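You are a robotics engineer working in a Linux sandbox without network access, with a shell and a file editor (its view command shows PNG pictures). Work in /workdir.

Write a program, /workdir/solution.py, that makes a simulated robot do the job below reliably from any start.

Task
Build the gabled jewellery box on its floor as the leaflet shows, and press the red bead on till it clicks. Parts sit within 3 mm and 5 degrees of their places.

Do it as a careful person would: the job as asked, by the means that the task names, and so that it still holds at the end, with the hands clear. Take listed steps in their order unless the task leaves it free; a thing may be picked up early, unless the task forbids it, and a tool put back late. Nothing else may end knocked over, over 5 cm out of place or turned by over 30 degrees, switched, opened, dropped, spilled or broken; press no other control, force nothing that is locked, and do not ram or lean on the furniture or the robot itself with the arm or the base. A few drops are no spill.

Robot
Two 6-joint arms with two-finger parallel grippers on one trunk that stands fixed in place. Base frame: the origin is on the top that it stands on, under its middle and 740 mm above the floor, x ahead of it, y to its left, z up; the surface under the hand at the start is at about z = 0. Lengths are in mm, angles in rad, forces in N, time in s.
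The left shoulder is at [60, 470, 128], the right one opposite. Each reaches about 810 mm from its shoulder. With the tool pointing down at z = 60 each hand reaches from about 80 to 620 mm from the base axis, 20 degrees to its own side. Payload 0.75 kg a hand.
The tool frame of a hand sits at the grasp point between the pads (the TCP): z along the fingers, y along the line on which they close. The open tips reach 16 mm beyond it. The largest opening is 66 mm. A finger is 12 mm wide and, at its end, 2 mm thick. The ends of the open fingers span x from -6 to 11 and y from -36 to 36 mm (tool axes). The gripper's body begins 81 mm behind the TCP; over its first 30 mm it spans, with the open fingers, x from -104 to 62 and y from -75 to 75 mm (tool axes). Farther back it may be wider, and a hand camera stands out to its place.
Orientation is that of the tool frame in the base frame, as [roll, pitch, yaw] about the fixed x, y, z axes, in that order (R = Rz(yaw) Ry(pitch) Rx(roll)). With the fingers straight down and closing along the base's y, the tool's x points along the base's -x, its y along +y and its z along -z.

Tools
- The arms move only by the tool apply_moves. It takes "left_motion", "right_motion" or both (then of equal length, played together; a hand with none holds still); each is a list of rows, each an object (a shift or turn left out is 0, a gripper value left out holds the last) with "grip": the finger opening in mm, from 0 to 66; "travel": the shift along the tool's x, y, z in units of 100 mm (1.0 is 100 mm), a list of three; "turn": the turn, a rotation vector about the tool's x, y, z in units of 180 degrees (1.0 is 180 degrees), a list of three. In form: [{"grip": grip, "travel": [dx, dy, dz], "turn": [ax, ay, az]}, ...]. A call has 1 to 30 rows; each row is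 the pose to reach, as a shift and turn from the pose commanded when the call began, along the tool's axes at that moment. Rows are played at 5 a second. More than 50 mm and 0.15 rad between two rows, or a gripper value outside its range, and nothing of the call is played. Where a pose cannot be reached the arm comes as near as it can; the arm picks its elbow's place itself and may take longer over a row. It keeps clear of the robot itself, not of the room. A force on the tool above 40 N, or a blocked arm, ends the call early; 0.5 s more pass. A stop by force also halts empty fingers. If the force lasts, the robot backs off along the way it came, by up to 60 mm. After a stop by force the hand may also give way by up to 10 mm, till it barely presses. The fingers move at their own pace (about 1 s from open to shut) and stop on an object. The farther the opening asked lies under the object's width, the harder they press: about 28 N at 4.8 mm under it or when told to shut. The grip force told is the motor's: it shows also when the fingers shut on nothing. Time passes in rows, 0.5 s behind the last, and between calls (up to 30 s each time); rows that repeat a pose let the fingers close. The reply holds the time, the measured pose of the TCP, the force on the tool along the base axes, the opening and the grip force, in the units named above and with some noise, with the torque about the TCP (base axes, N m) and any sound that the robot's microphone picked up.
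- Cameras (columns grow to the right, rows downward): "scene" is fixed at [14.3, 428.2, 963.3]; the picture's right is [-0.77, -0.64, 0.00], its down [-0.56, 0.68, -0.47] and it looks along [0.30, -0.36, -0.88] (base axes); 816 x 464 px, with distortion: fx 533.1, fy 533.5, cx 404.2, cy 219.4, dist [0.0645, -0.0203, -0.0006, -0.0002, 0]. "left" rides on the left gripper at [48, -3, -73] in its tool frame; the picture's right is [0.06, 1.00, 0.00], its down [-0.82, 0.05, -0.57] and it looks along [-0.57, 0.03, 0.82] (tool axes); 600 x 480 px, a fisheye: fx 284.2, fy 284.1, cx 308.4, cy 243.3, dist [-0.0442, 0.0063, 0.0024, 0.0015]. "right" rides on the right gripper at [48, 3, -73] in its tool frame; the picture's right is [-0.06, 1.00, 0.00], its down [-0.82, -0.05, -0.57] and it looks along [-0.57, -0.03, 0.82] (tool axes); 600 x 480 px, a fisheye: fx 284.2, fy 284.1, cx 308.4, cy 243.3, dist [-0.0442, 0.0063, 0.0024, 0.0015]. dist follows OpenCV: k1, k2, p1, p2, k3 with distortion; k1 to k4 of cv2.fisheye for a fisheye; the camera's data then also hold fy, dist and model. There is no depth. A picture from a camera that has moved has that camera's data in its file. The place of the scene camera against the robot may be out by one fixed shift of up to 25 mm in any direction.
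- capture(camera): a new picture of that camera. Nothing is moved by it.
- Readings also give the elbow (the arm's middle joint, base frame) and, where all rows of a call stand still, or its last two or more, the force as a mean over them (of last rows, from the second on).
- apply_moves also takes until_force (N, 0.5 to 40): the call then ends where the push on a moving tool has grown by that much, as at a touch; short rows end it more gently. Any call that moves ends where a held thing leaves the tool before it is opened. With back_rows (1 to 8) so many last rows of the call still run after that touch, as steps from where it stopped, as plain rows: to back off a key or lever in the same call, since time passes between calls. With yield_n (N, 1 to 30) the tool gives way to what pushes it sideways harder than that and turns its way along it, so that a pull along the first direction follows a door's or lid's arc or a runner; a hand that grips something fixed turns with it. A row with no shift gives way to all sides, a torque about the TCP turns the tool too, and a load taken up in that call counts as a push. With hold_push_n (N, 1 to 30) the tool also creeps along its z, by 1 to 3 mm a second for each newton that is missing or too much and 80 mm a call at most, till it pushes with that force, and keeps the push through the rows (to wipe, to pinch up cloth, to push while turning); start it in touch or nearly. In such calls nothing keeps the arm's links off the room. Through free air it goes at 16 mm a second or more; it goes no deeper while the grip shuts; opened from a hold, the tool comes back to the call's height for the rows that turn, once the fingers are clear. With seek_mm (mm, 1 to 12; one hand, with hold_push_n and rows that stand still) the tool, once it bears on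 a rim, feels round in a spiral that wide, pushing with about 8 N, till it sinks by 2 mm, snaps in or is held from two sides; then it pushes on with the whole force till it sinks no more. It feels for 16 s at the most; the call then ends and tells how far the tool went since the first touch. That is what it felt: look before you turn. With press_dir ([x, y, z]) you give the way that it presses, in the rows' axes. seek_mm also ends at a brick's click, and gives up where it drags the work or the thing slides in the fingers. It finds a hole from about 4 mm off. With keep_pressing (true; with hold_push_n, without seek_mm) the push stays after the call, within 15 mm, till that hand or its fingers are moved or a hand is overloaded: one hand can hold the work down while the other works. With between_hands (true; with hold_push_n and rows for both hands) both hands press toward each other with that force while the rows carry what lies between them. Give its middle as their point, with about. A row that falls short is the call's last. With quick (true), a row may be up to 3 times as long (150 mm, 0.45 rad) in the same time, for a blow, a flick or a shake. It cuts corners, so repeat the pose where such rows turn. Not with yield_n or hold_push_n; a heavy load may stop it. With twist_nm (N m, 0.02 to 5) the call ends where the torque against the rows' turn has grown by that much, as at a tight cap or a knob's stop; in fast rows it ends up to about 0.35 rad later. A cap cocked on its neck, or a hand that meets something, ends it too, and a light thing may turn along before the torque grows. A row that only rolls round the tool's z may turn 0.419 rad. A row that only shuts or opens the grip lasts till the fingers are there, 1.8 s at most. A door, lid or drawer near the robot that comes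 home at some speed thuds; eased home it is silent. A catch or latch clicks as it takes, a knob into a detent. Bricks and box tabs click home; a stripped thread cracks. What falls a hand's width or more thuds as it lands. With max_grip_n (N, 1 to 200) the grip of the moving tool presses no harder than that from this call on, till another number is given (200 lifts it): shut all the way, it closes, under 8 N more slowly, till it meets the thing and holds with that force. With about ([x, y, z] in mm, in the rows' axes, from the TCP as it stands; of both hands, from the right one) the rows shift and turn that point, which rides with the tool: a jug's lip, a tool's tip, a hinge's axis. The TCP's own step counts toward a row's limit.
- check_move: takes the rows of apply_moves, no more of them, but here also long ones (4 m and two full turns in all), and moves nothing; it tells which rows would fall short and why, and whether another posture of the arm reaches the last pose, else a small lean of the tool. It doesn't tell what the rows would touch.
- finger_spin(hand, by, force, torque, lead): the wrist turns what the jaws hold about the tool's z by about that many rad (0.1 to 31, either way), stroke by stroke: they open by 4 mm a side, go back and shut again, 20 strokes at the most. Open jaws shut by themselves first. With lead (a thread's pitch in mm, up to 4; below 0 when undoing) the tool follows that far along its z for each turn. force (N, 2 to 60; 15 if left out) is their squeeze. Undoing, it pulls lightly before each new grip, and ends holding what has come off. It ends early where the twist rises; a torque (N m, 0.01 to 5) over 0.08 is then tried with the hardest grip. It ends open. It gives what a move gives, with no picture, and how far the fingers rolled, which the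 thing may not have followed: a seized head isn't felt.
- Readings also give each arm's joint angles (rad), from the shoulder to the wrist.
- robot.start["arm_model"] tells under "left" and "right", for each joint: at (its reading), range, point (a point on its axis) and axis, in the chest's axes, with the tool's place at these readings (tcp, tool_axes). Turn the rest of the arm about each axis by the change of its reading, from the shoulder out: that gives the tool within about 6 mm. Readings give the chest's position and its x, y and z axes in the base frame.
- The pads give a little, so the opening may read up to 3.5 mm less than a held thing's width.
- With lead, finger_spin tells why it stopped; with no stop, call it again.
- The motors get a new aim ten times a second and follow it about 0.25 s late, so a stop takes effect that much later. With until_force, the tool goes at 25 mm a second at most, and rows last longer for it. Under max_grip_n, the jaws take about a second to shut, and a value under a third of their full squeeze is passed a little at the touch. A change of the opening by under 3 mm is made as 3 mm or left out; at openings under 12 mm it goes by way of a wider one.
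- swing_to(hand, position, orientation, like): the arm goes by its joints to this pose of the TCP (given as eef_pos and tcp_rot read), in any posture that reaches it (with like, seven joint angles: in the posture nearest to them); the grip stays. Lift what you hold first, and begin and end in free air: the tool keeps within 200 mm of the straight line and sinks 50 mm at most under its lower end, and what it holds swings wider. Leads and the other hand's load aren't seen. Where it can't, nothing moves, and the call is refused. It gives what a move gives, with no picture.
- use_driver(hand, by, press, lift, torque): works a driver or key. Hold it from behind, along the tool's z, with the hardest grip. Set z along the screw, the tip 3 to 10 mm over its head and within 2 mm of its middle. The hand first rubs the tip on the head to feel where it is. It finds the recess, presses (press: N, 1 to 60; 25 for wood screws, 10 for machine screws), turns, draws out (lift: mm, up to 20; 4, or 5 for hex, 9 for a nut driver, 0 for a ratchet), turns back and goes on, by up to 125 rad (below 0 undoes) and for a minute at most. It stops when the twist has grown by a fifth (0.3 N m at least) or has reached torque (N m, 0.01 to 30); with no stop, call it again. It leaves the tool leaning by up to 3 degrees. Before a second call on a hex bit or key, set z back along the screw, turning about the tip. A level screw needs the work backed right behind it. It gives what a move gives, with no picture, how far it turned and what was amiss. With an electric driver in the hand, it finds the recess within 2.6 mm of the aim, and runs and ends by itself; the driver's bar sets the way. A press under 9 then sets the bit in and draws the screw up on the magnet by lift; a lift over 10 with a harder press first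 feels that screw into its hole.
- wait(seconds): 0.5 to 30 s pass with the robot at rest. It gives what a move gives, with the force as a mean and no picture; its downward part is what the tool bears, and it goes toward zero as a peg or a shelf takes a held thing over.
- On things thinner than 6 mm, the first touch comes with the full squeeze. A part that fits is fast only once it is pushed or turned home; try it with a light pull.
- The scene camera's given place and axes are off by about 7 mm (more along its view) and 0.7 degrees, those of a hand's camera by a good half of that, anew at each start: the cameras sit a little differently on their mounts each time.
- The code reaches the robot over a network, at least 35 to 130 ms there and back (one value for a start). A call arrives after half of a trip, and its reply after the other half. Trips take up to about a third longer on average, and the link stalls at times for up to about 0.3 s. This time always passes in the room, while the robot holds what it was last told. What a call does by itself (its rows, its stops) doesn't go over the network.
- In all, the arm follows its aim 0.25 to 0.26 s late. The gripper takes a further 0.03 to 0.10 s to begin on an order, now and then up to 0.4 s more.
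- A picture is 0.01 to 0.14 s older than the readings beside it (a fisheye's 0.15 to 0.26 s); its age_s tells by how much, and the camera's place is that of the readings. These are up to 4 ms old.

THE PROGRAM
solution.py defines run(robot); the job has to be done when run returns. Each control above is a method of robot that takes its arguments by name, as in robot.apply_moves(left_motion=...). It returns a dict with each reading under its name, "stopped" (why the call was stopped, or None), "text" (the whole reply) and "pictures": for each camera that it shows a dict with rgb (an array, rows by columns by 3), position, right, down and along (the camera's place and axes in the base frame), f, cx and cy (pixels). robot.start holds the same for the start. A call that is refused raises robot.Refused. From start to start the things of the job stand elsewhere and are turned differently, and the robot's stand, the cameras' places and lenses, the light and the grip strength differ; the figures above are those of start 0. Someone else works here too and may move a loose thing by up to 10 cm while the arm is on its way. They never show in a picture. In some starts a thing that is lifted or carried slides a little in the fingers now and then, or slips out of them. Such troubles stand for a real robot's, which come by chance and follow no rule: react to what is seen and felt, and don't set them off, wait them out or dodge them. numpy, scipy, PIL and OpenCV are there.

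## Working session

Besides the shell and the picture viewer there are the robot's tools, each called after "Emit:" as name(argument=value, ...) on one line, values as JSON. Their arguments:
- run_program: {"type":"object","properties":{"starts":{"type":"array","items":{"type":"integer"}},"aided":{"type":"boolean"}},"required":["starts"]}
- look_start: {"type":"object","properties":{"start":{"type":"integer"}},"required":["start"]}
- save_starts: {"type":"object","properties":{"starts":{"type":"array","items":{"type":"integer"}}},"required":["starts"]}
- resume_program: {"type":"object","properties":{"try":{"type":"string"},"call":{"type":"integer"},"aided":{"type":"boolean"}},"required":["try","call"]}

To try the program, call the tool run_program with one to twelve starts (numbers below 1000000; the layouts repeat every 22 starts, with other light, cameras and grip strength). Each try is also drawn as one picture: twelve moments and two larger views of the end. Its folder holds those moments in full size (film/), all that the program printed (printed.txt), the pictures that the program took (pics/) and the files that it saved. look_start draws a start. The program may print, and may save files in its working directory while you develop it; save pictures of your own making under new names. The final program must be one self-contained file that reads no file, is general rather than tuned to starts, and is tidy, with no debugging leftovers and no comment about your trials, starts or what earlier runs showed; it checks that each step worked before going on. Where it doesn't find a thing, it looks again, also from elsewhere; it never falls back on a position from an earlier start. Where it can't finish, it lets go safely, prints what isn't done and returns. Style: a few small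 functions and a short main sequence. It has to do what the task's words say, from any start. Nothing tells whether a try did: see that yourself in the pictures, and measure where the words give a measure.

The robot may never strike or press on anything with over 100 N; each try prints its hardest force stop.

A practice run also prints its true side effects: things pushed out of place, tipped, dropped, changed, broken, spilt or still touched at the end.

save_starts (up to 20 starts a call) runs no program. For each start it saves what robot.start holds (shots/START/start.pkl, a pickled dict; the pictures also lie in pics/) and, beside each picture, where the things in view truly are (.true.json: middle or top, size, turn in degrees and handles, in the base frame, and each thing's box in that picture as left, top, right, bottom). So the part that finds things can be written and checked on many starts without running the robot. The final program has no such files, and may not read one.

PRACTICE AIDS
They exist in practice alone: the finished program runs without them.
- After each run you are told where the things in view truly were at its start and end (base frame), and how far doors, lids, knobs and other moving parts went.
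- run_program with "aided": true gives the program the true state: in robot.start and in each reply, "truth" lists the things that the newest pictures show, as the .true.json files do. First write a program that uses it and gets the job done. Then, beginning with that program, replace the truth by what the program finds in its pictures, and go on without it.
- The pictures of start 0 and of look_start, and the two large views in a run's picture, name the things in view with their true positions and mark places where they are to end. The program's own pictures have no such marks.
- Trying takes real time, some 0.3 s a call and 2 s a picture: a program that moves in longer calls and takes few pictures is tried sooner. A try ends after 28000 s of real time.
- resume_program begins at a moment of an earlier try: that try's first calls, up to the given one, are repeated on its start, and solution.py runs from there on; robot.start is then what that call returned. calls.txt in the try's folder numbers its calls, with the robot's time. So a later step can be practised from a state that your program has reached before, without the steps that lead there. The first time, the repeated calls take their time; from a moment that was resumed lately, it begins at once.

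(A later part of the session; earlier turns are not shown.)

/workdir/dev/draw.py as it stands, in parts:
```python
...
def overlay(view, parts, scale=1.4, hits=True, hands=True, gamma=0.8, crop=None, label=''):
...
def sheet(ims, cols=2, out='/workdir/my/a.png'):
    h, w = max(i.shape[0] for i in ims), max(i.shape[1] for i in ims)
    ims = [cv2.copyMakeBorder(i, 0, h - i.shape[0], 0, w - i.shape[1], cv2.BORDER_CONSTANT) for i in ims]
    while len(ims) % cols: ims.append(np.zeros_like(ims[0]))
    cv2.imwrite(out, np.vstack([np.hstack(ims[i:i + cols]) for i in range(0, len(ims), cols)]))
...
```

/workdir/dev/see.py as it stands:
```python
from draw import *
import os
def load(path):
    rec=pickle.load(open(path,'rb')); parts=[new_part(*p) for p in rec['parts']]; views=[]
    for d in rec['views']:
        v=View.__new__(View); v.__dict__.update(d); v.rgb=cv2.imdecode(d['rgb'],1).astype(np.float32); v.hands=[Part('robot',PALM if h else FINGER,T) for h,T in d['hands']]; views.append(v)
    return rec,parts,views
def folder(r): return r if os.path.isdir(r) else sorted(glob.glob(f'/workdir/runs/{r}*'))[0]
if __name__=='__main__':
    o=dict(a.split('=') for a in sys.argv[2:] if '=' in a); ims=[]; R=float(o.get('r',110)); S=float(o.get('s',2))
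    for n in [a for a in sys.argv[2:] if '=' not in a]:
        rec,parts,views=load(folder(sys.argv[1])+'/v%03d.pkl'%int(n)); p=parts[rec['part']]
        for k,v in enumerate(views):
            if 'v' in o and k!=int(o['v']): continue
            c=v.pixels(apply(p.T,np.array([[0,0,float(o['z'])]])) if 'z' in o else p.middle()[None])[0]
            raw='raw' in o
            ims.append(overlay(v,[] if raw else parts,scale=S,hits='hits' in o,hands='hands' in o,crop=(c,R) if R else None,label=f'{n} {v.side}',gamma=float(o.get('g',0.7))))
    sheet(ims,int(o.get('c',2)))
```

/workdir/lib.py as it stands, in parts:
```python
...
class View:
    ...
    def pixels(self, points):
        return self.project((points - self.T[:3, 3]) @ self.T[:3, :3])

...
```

```bash
cd /workdir && for s in 14 17; do echo == $s; SKIP="grip|slide" W=150 dev/lg 038_start$s 15 | head -90; done
```

```text
== 14
848 STEP 15 bead
862 v156 INSPECT q0.55 [-219.7 111.3 9.0] up [-0.00 -0.00 1.00] gain [397] cpu 298
862 PLAN seat bead left from [-220 111 9] az-108 t55 pad [0 0 9]  -> [0 0 178] az-90 t55 cost 1.50 cpu 299
867 v157 q0.35 d0.7/0.3  0.71/1.1
874 watch [-180 -61 258] az20 t55
877 v158 q0.37 d1.0/0.4 [1.4 1.8 26.3][0.5 -0.2 -0.0] 0.75/1.2 0.77/1.2
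881 v159 q0.26 d0.0/0.0 [3.9 0.2 20.0][-0.3 -0.3 0.4] 0.74/0.9 0.79/1.1
885 v160 q0.34 d1.5/0.3 [-0.2 0.3 12.4][-0.1 -0.2 0.3] 0.65/1.2 0.79/1.0
889 v161 q0.30 d0.1/0.0 [-0.5 0.3 4.3][-0.2 -0.3 0.3] 0.64/1.2 0.77/1.0
890 sink [-0.0 -0.0 -9.3] F [1 -2 7]
893 v162 q0.27 d0.3/0.1 [0.4 -1.1 0.5][-1.0 -0.3 0.5] 0.59/1.9 0.78/1.9
894 stir [-0.7 1.7 -0.5] F [-1 1 5]
897 v163 q0.32 d2.1/3.7 [-0.5 2.7 -0.1][2.7 -0.4 0.4] 0.56/0.7 0.80/0.9
898 stir [0.2 -2.1 -0.5] F [-1 2 5]
901 v164 q0.40 d1.7/3.0 [0.1 3.4 -0.5][5.7 -0.4 0.5] 0.56/1.3 0.77/1.6
902 stir [-0.4 -2.8 -0.5] F [-2 4 6]
905 v165 q0.41 d1.6/1.7 [0.4 3.8 -0.7][7.4 -0.5 0.5] 0.58/1.7 0.76/1.8
909 v166 q0.46 d1.0/0.2 [0.5 8.1 3.3][8.5 -0.3 0.3] 0.71/2.0 0.80/1.4
913 v167 q0.51 d0.4/0.1 [0.5 0.5 10.6][0.2 -0.2 0.1] 0.61/1.8 0.81/1.7
917 v168 q0.55 d0.3/0.0 [-0.5 0.7 3.3][0.2 -0.1 0.0] 0.54/1.8 0.82/1.7
918 sink [-0.0 -0.0 -8.3] F [2 -0 5]
921 v169 q0.53 d0.8/0.6 [-0.7 0.6 0.5][0.2 -0.2 0.1] 0.53/2.0 0.79/1.9
922 stir [0.4 0.1 -0.5] F [0 -0 5]
925 v170 q0.63 d0.6/0.2 [-0.6 1.2 0.3][-0.1 -0.3 0.1] 0.48/1.7 0.81/1.7
926 stir [0.3 -0.6 -0.5] F [0 -0 6]
929 v171 q0.59 d0.5/0.5 [-0.5 1.5 0.3][0.3 -0.3 -0.1] 0.51/1.8 0.81/1.8
930 stir [0.2 -0.9 -0.5] F [-1 2 5]
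933 v172 q0.61 d0.6/0.4 [-0.5 1.6 0.2][0.7 -0.3 0.0] 0.52/2.1 0.80/1.9
937 v173 q0.58 d0.7/0.2 [-0.1 4.0 4.5][1.4 -0.2 0.0] 0.54/1.7 0.80/1.6
941 v174 q0.60 d0.2/0.1 [-0.0 0.9 10.8][-0.2 -0.1 -0.1] 0.62/1.8 0.79/1.7
945 v175 q0.58 d0.2/0.0 [1.7 0.0 3.0][-0.1 -0.0 0.0] 0.53/1.9 0.82/1.6
949 v176 q0.63 d0.1/0.1 [0.0 0.0 3.3][-0.2 -0.0 -0.1] 0.51/1.7 0.83/1.6
950 sink [-0.0 -0.0 -8.3] F [2 -0 4]
953 v177 q0.55 d0.2/0.3 [0.2 -0.8 0.7][-0.6 -0.2 -0.0] 0.48/2.2 0.81/1.7
954 stir [-0.5 1.4 -0.5] F [2 -2 6]
957 v178 q0.52 d0.6/0.5 [0.1 -0.6 0.7][-1.3 -0.2 0.0] 0.49/1.4 0.85/1.3
958 stir [-0.4 1.2 -0.5] F [-1 0 6]
961 v179 q0.58 d0.7/0.4 [-0.7 1.6 0.9][-1.7 -0.4 -0.2] 0.48/1.0 0.81/0.6
962 stir [0.4 -1.0 -0.5] F [0 0 5]
965 v180 q0.57 d0.1/0.3 [0.3 -0.4 0.7][-1.3 -0.3 -0.4] 0.49/1.0 0.83/1.0
969 v181 q0.63 d0.2/0.1 [2.0 -0.9 3.5][-0.6 -0.2 -0.4] 0.55/0.8 0.83/0.9
973 v182 q0.61 d0.2/0.0 [-1.5 0.5 3.2][-0.6 -0.2 -0.5] 0.55/0.8 0.84/0.9
974 sink [-0.0 -0.0 -8.2] F [1 -1 4]
977 v183 q0.55 d0.9/0.3 [-1.9 0.7 0.6][-0.9 -0.2 -0.5] 0.57/1.5 0.83/1.5
978 stir [1.5 -0.1 -0.5] F [-1 2 6]
981 v184 q0.53 d0.5/0.4 [-2.0 1.0 0.5][-0.8 -0.1 -0.4] 0.55/1.6 0.83/1.6
982 stir [1.6 -0.4 -0.5] F [1 -0 6]
985 v185 q0.57 d0.6/0.6 [-2.2 0.6 0.4][-0.2 0.1 -0.4] 0.52/1.8 0.81/1.8
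986 stir [1.9 0.0 -0.5] F [-2 2 5]
989 v186 q0.34 d0.9/0.4 [-1.9 0.8 0.3][0.1 0.2 -0.4] 0.47/2.4 0.79/1.9
993 v187 q0.49 d0.4/0.6 [-3.0 1.4 3.6][1.5 0.2 -0.2] 0.52/1.6 0.83/1.5
997 v188 q0.58 d0.2/0.1 [0.8 1.0 3.7][0.2 0.1 0.1] 0.47/1.8 0.83/1.6
1001 v189 q0.51 d0.3/0.0 [-0.0 -0.1 3.1][0.2 0.2 -0.0] 0.45/1.6 0.83/1.6
1002 sink [-0.0 -0.0 -8.1] F [1 -1 5]
1005 v190 q0.51 d0.5/0.4 [-1.0 -0.4 0.1][-0.9 0.2 0.2] 0.42/1.9 0.78/1.8
1006 stir [0.7 1.0 -0.5] F [-1 2 4]
1009 v191 q0.48 d0.3/0.5 [-1.1 -0.0 0.2][-0.4 0.2 0.1] 0.41/1.6 0.82/1.7
1010 stir [0.8 0.6 -0.5] F [0 -0 6]
1013 v192 q0.25 d0.3/0.2 [-1.2 0.2 0.1][-0.3 0.1 -0.0] 0.39/1.4 0.79/1.6
1014 stir [0.9 0.5 -0.5] F [-1 0 5]
1017 v193 q0.47 d0.1/0.3 [-1.2 0.4 0.1][-0.5 0.2 -0.1] 0.43/1.6 0.83/1.5
1021 v194 q0.52 d0.3/0.2 [-0.7 -0.0 2.6][0.5 0.2 0.1] 0.44/1.6 0.83/1.6
1025 v195 q0.51 d0.2/0.0 [1.3 -0.6 4.3][0.4 0.1 0.2] 0.46/1.7 0.83/1.5
1026 sink [-0.0 -0.0 -9.3] F [2 -1 5]
1029 v196 q0.49 d0.3/0.4 [0.6 -0.8 0.3][-0.5 0.1 0.2] 0.43/1.8 0.81/1.6
1030 stir [-0.9 1.4 -0.5] F [-1 1 4]
1033 v197 q0.53 d1.0/0.4 [0.2 -0.6 0.4][-0.5 -0.2 0.0] 0.47/0.6 0.84/0.9
1034 stir [-0.6 1.2 -0.5] F [-0 1 5]
1037 v198 q0.55 d0.5/0.4 [0.3 -0.6 0.4][-0.2 -0.3 -0.1] 0.49/0.2 0.83/0.5
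1038 stir [-0.6 1.2 -0.5] F [2 -2 6]
1041 v199 q0.42 d0.4/0.6 [-1.2 -0.2 0.5][-0.9 -0.4 -0.2] 0.44/1.0 0.85/1.0
1045 v200 q0.67 d0.7/0.3 [3.0 -2.3 4.7][-0.1 -0.3 -0.5] 0.54/0.8 0.86/0.8
1049 v201 q0.67 d0.1/0.0 [-1.4 0.1 10.1][-0.0 -0.3 -0.5] 0.59/0.8 0.86/0.8
1053 v202 q0.54 d0.3/0.0 [-2.4 -0.4 3.6][-0.2 -0.4 -0.5] 0.47/0.7 0.85/0.9
1054 sink [-0.0 -0.0 -8.6] F [1 -1 5]
1057 v203 q0.58 d0.6/0.3 [-2.8 0.1 0.4][-0.3 -0.3 -0.4] 0.40/0.9 0.84/1.0
1058 stir [2.5 0.5 -0.5] F [-1 2 5]
1061 v204 q0.49 d0.3/0.6 [-2.5 -0.3 0.4][-1.1 -0.4 -0.7] 0.39/0.8 0.85/0.8
1062 stir [2.2 0.9 -0.5] F [0 1 5]
1065 v205 q0.49 d0.2/0.9 [-2.3 0.5 0.4][-1.9 -0.2 -0.8] 0.48/0.4 0.84/0.6
1066 stir [2.0 0.2 -0.5] F [-1 -0 6]
1069 v206 q0.48 d0.6/0.6 [-2.1 0.4 0.4][-2.5 -0.1 -0.6] 0.44/0.5 0.85/0.8
1073 v207 q0.44 d0.1/0.1 [-3.4 1.5 4.1][-1.7 -0.2 -0.1] 0.56/0.7 0.84/0.7
1077 v208 q0.47 d0.1/0.1 [0.6 1.0 10.0][0.0 0.1 0.1] 0.57/0.7 0.85/0.8
1081 v209 q0.49 d0.2/0.0 [0.2 -0.2 4.5][-0.1 0.1 0.2] 0.49/0.7 0.86/0.8
1082 sink [-0.0 -0.0 -9.5] F [2 -0 3]
1085 v210 q0.31 d0.2/0.1 [-0.3 -1.9 -4.8][-0.1 0.2 0.0] 0.42/0.4 0.80/0.6
1087 bear 6 F [-1 0 6] moved [-0.0 0.1 -0.3][-0.0 -0.1 -0.1] gap 14.1 False
1089 bear 10 F [-2 2 9] moved [-0.1 0.5 -0.9][0.2 -0.3 -0.3] gap 14.1 False
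1091 bear 14 F [2 -1 17] moved [-0.1 0.2 -0.5][0.0 -0.2 0.1] gap 14.1 False
== 17
901 STEP 15 bead
906 REFUSED swing_to it found no way there; nothing moved
907 REFUSED swing_to it found no way there; nothing moved
908 REFUSED swing_to it found no way there; nothing moved
916 v172 INSPECT q0.55 [-217.5 339.0 9.5] up [-0.00 0.00 1.00] gain [715] cpu 310
916 PLAN seat bead left from [-217 339 9] az2 t50 pad [0 0 10]  -> [0 0 178] az-90 t50 cost 1.50 cpu 311
921 v173 q0.49 d0.8/0.3  0.71/0.5
928 watch [-141 -78 292] az30 t45
931 v174 q0.51 d1.5/0.1 [2.3 0.3 27.1][-0.0 -0.2 0.3] 0.76/1.0 0.83/0.7
935 v175 q0.45 d0.2/0.0 [5.7 0.4 20.8][-0.5 -0.5 0.3] 0.72/0.8 0.82/0.7
939 v176 q0.45 d0.2/0.0 [-0.3 -0.6 9.2][-0.4 -0.4 0.4] 0.70/0.8 0.81/0.9
943 v177 q0.43 d0.1/0.0 [-0.8 0.9 3.4][-0.4 -0.4 0.4] 0.67/0.8 0.78/0.8
944 sink [-0.0 -0.0 -8.4] F [1 -1 3]
947 v178 q0.46 d1.9/5.7 [-0.2 3.2 -3.7][5.1 -0.5 0.1] 0.66/0.9 0.77/0.8
949 bear 6 F [-0 1 3] moved [-0.2 -0.1 -5.1][0.2 0.0 -0.2] gap 14.8 False
951 bear 10 F [0 -1 11] moved [0.2 -0.1 -0.4][-0.1 0.3 0.2] gap 14.8 False
953 bear 14 F [-2 3 12] moved [-0.3 0.3 -0.2][0.2 -0.1 -0.1] gap 14.8 False
955 bear 18 F [1 -0 18] moved [0.2 0.2 -1.0][0.2 -0.1 -0.0] gap 14.8 False
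957 bear 22 F [1 -2 22] moved [0.1 0.1 -0.2][0.0 0.1 0.1] gap 14.8 False
959 bear 25 F [-1 2 23] moved [0.3 0.1 -0.3][0.0 0.0 0.2] gap 14.8 False
961 bear 28 F [2 0 29] moved [-0.2 -0.1 -0.4][-0.1 -0.1 -0.2] gap 14.8 False
963 bear 30 F [-3 4 27] moved [0.0 0.5 -0.1][0.2 0.1 -0.2] gap 14.8 False
965 bear 32 F [2 -3 36] moved [-0.0 -0.0 -0.2][-0.1 -0.2 -0.3] gap 14.8 False
967 bear 8 F [-2 2 8] moved [0.2 -0.0 0.9][-0.1 0.3 0.2] gap 14.8 False
969 bear 2 F [1 -2 4] moved [0.1 0.0 0.4][0.0 0.1 0.2] gap 14.8 False
972 v179 q0.39 d2.7/1.7 [-0.2 1.8 -8.5][7.2 -0.0 0.1] 0.63/0.9 0.81/0.5
977 v180 q0.42 d1.8/0.2 [-0.2 0.5 -8.8][-0.1 0.2 0.0] 0.78/0.8 0.81/0.6
989 v181 q0.62 d2.1/0.2 [-0.7 -0.1 -8.5][-0.1 -0.1 0.1] 0.76/1.6 0.80/0.8 0.85/0.8
989 PLAN seat bead right from [-1 1 180] az90 t15 pad [0 0 9]  -> [0 0 178] az90 t15 cost 0.50 cpu 322
994 v182 q0.48 d0.4/0.3 [-0.4 0.1 -8.7][-0.4 -0.1 -0.0] 0.80/0.9
998 watch [97 169 213] az-120 t64
1001 v183 q-1.00 d0.0/0.0 [-2.0 -0.0 -8.9][-0.5 0.5 0.1] 0.73/1.7 0.72/1.3
1001 TROUBLE Lost('the bead is not where it was') locate <- locate <- measure <- put_in <- carry_out [53 94 227] [-2 0 186]
1008 v184 q-1.00 d0.0/0.0 [-1.6 0.3 -9.1][-0.5 0.5 0.1] 0.69/2.0 0.74/1.3
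1008 TROUBLE Lost('the bead is not where it was') locate <- locate <- measure <- examine <- make_sure [-26 137 277] [-1 1 186]
1015 v185 q0.30 d2.6/2.4 [-0.4 -1.0 -7.2][-2.7 0.7 0.1] 0.69/1.8 0.71/1.1
1015 EXAMINED pad [1 1 3] change 2.5/2.4
1015 PLAN seat bead right from hand pad [1 1 3]  -> [0 0 178] az90 t17 cost 0.00 cpu 331
1017 watch [96 168 213] az-120 t65
1020 v186 q0.38 d0.4/1.3 [-0.1 -1.4 -7.4][-4.0 0.6 0.1] 0.73/1.0 0.72/1.0
1022 bear 6 F [-2 -3 1] moved [-0.0 0.1 -0.0][-0.1 -0.0 0.0] gap 15.8 False
1024 bear 10 F [-1 -3 11] moved [-0.2 0.0 -0.2][-0.1 0.3 0.1] gap 15.8 False
1026 bear 14 F [-2 -2 14] moved [0.1 -0.0 -0.1][0.0 -0.0 -0.0] gap 15.8 False
1028 bear 18 F [0 0 19] moved [-0.3 -0.2 -0.1][-0.0 0.0 -0.0] gap 15.8 False
1030 bear 22 F [4 4 23] moved [-0.1 -0.3 -0.4][0.1 0.2 0.0] gap 15.8 False
1032 bear 25 F [-2 -2 21] moved [0.2 -0.0 -0.1][0.0 -0.1 -0.0] gap 16.0 False
1034 bear 28 F [3 4 26] moved [-0.3 -0.5 -8.4][-0.9 0.6 -0.1] gap 16.0 False
1036 bear 30 F [1 0 28] moved [0.1 0.1 -0.2][0.0 -0.1 0.1] gap 16.0 False
1038 bear 32 F [-1 -1 30] moved [0.1 -0.2 -0.3][-0.1 -0.0 -0.0] gap 16.0 False
1040 bear 8 F [2 2 13] moved [0.2 0.0 -0.0][-0.2 0.0 0.0] gap 16.0 False
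1042 bear 2 F [-4 -5 -0] moved [0.3 -0.7 0.3][-0.3 0.0 0.0] gap 16.0 False
1045 v187 q-1.00 d0.0/0.0 [-0.1 -3.4 -16.7][-5.5 1.6 0.3] 0.73/1.8 0.69/1.9
1050 v188 q0.44 d1.5/0.2 [-0.4 0.1 -9.3][0.0 -0.2 -0.0] 0.81/2.0 0.73/1.7
1061 v189 q0.62 d1.9/0.4 [0.2 0.0 -8.6][-0.3 -0.3 0.1] 0.78/1.7 0.86/2.2 0.85/1.8
1061 PLAN seat bead right from [1 -0 180] az89 t15 pad [0 0 9]  -> [0 0 178] az90 t15 cost 0.53 cpu 340
1065 v190 q0.47 d0.3/0.2 [0.0 0.1 -8.5][-0.5 -0.3 0.1] 0.79/1.9
1070 watch [-150 126 212] az-40 t65
1073 v191 q0.25 d1.3/2.3 [-0.3 -1.1 -7.7][-2.8 -0.1 0.4] 0.73/1.3 0.76/1.8
1075 bear 6 F [2 3 8] moved [-0.0 0.1 -0.1][0.0 -0.1 0.1] gap 15.8 False
1077 bear 10 F [-0 0 8] moved [-0.1 0.0 0.0][-0.0 0.1 -0.0] gap 15.8 False
1079 bear 14 F [-2 -1 10] moved [-0.5 -0.4 -0.2][0.1 0.0 0.0] gap 15.8 False
1081 bear 18 F [-1 -2 15] moved [0.2 0.2 -5.7][-0.7 0.5 0.0] gap 16.0 False
1083 bear 22 F [2 1 22] moved [-0.1 -0.1 -0.2][0.1 0.1 0.0] gap 16.0 False
1085 bear 25 F [0 1 24] moved [-0.2 -0.4 -1.8][-0.2 0.2 0.0] gap 16.0 False
1087 bear 28 F [1 2 26] moved [-0.2 -0.3 -2.1][-0.2 0.0 -0.0] gap 16.0 False
1089 bear 30 F [2 2 29] moved [0.0 -0.2 -0.4][0.0 -0.0 -0.0] gap 16.0 False
1091 bear 32 F [-1 -2 31] moved [0.0 0.1 -0.2][-0.0 0.1 0.0] gap 16.0 False
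1093 bear 8 F [-2 -2 7] moved [-0.2 -0.2 0.2][-0.1 -0.0 0.0] gap 16.0 False
1095 bear 2 F [1 2 8] moved [-0.0 0.1 -0.0][-0.1 0.1 0.0] gap 16.0 False
1098 v192 q-1.00 d0.0/0.0 [-1.7 -2.4 -18.1][-4.1 0.9 0.6] 0.68/2.1 0.75/2.3
1103 v193 q0.42 d1.3/0.1 [-0.2 -0.0 -9.3][-0.0 -0.1 -0.1] 0.77/2.2 0.76/2.2
1103 STEP 16 end
```

```bash
cd /workdir/dev && export OMP_NUM_THREADS=1 && cat > t26.py <<'E'
from see import *
ims=[]
for a in sys.argv[1:]:
    run,n=a.split(':'); rec,parts,views=load(folder(run)+'/v%03d.pkl'%int(n))
    for v in views[:2]:
        P=np.array([[0,0,178.]]); d=norm(v.T[:3,3]-P[0])
        r=int(284*22/d); ims.append(cv2.resize(overlay(v,[],scale=4,hits=False,hands=False,crop=(v.pixels(P)[0],r),label=a[4:],gamma=0.55),(390,390)))
sheet(ims,4)
E
python3 t26.py 038_start10:183 038_start11:166 038_start11:176 038_start17:179 038_start14:211 038_start17:187 030_start5:165 038_start11:167; grep -A14 "STEP 15" ../runs/030_start5/log.txt | cut -c1-140 | grep TAKE; grep -E "bear|snap" ../runs/030_start[56]/log.txt ../runs/029*/log.txt | cut -c1-170
```

```text
 883  1155 TAKE bead left [-120 409 14] az-116 t45 -> [0 0 170] az-90 t45 cost 1.32 cpu 331
../runs/030_start5/log.txt: 912  1198     bear 6 F [2 -1 4] moved [-0.2 0.6 -4.5][0.4 -0.2 -0.2] gap 14.8 False
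../runs/030_start5/log.txt: 914  1201     bear 10 F [2 -2 10] moved [0.4 -0.3 -0.5][-0.2 0.1 0.2] gap 14.8 False
../runs/030_start5/log.txt: 915  1202    >> apply_moves None left joints allow a turn about the tool's z of: [2.094, -3.84] | heard: snap
../runs/030_start5/log.txt: 916  1203     bear 14 F [-3 2 12] moved [0.1 0.1 -1.0][0.1 0.0 0.1] gap 14.8 True
../runs/030_start5/log.txt: 918  1206     bear 8 F [2 -2 10] moved [-0.2 0.2 0.2][0.1 -0.0 -0.2] gap 14.8 True
../runs/030_start5/log.txt: 920  1208     bear 2 F [2 -2 2] moved [1.0 -0.3 0.8][-0.2 -0.0 0.3] gap 14.8 True
../runs/030_start6/log.txt: 914  1135     bear 6 F [-2 4 1] moved [-0.2 1.0 -3.2][0.4 0.0 -0.1] gap 14.4 False
../runs/030_start6/log.txt: 916  1137     bear 10 F [-1 2 11] moved [-0.0 -0.1 -0.6][0.0 -0.0 -0.1] gap 14.4 False
../runs/030_start6/log.txt: 918  1140     bear 14 F [-2 3 12] moved [-0.1 0.2 -0.2][0.3 0.1 0.0] gap 14.4 False
../runs/030_start6/log.txt: 920  1142     bear 18 F [2 -1 21] moved [0.0 -0.1 -0.5][-0.2 0.0 -0.1] gap 14.4 False
../runs/030_start6/log.txt: 922  1144    >> wait None heard: snap
../runs/030_start6/log.txt: 922  1144     bear 22 F [2 -5 22] moved [0.3 0.4 -1.2][0.2 -0.0 0.1] gap 14.4 True
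../runs/030_start6/log.txt: 924  1147     bear 8 F [-0 -0 8] moved [0.2 -0.0 0.5][-0.1 0.0 0.1] gap 14.4 True
../runs/030_start6/log.txt: 926  1149     bear 2 F [-2 3 0] moved [-0.0 0.1 0.1][-0.1 -0.0 0.1] gap 14.4 True
../runs/029_start13/log.txt: 109   163     bear 6 F [1 0 3] moved [-0.5 1.2 -4.4][0.3 -0.0 -0.2] gap 15.1 False
../runs/029_start13/log.txt: 111   165    >> wait None heard: snap
../runs/029_start13/log.txt: 111   165     bear 10 F [-1 0 10] moved [-0.0 0.0 -0.4][0.1 0.1 0.1] gap 15.1 False
../runs/029_start13/log.txt: 113   168     bear 14 F [-0 -0 16] moved [0.2 0.4 -0.8][0.0 0.0 -0.0] gap 15.1 False
../runs/029_start13/log.txt: 115   170     bear 18 F [0 -0 17] moved [-0.1 -0.1 -0.0][-0.0 -0.0 0.0] gap 15.1 False
../runs/029_start13/log.txt: 117   173     bear 22 F [-1 1 18] moved [0.0 0.0 -0.1][0.1 0.1 0.0] gap 15.1 False
../runs/029_start13/log.txt: 119   175     bear 25 F [2 -4 25] moved [-0.1 0.1 -0.2][-0.2 -0.1 -0.2] gap 15.1 False
../runs/029_start13/log.txt: 121   178     bear 28 F [-0 1 27] moved [0.0 -0.1 -0.1][0.1 0.0 0.1] gap 15.1 False
../runs/029_start13/log.txt: 123   180     bear 30 F [-0 1 32] moved [0.2 -0.1 -0.1][0.1 -0.0 0.2] gap 15.1 False
../runs/029_start13/log.txt: 125   182     bear 32 F [1 -5 32] moved [0.0 0.0 0.0][0.0 0.0 0.0] gap 15.1 False
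../runs/029_start13/log.txt: 127   185     bear 10 F [-2 3 11] moved [0.2 0.1 0.2][0.0 0.0 -0.0] gap 15.1 False
../runs/029_start13/log.txt: 129   187     bear 2 F [-1 2 3] moved [-0.0 0.0 0.0][-0.0 -0.0 0.1] gap 15.1 False
```

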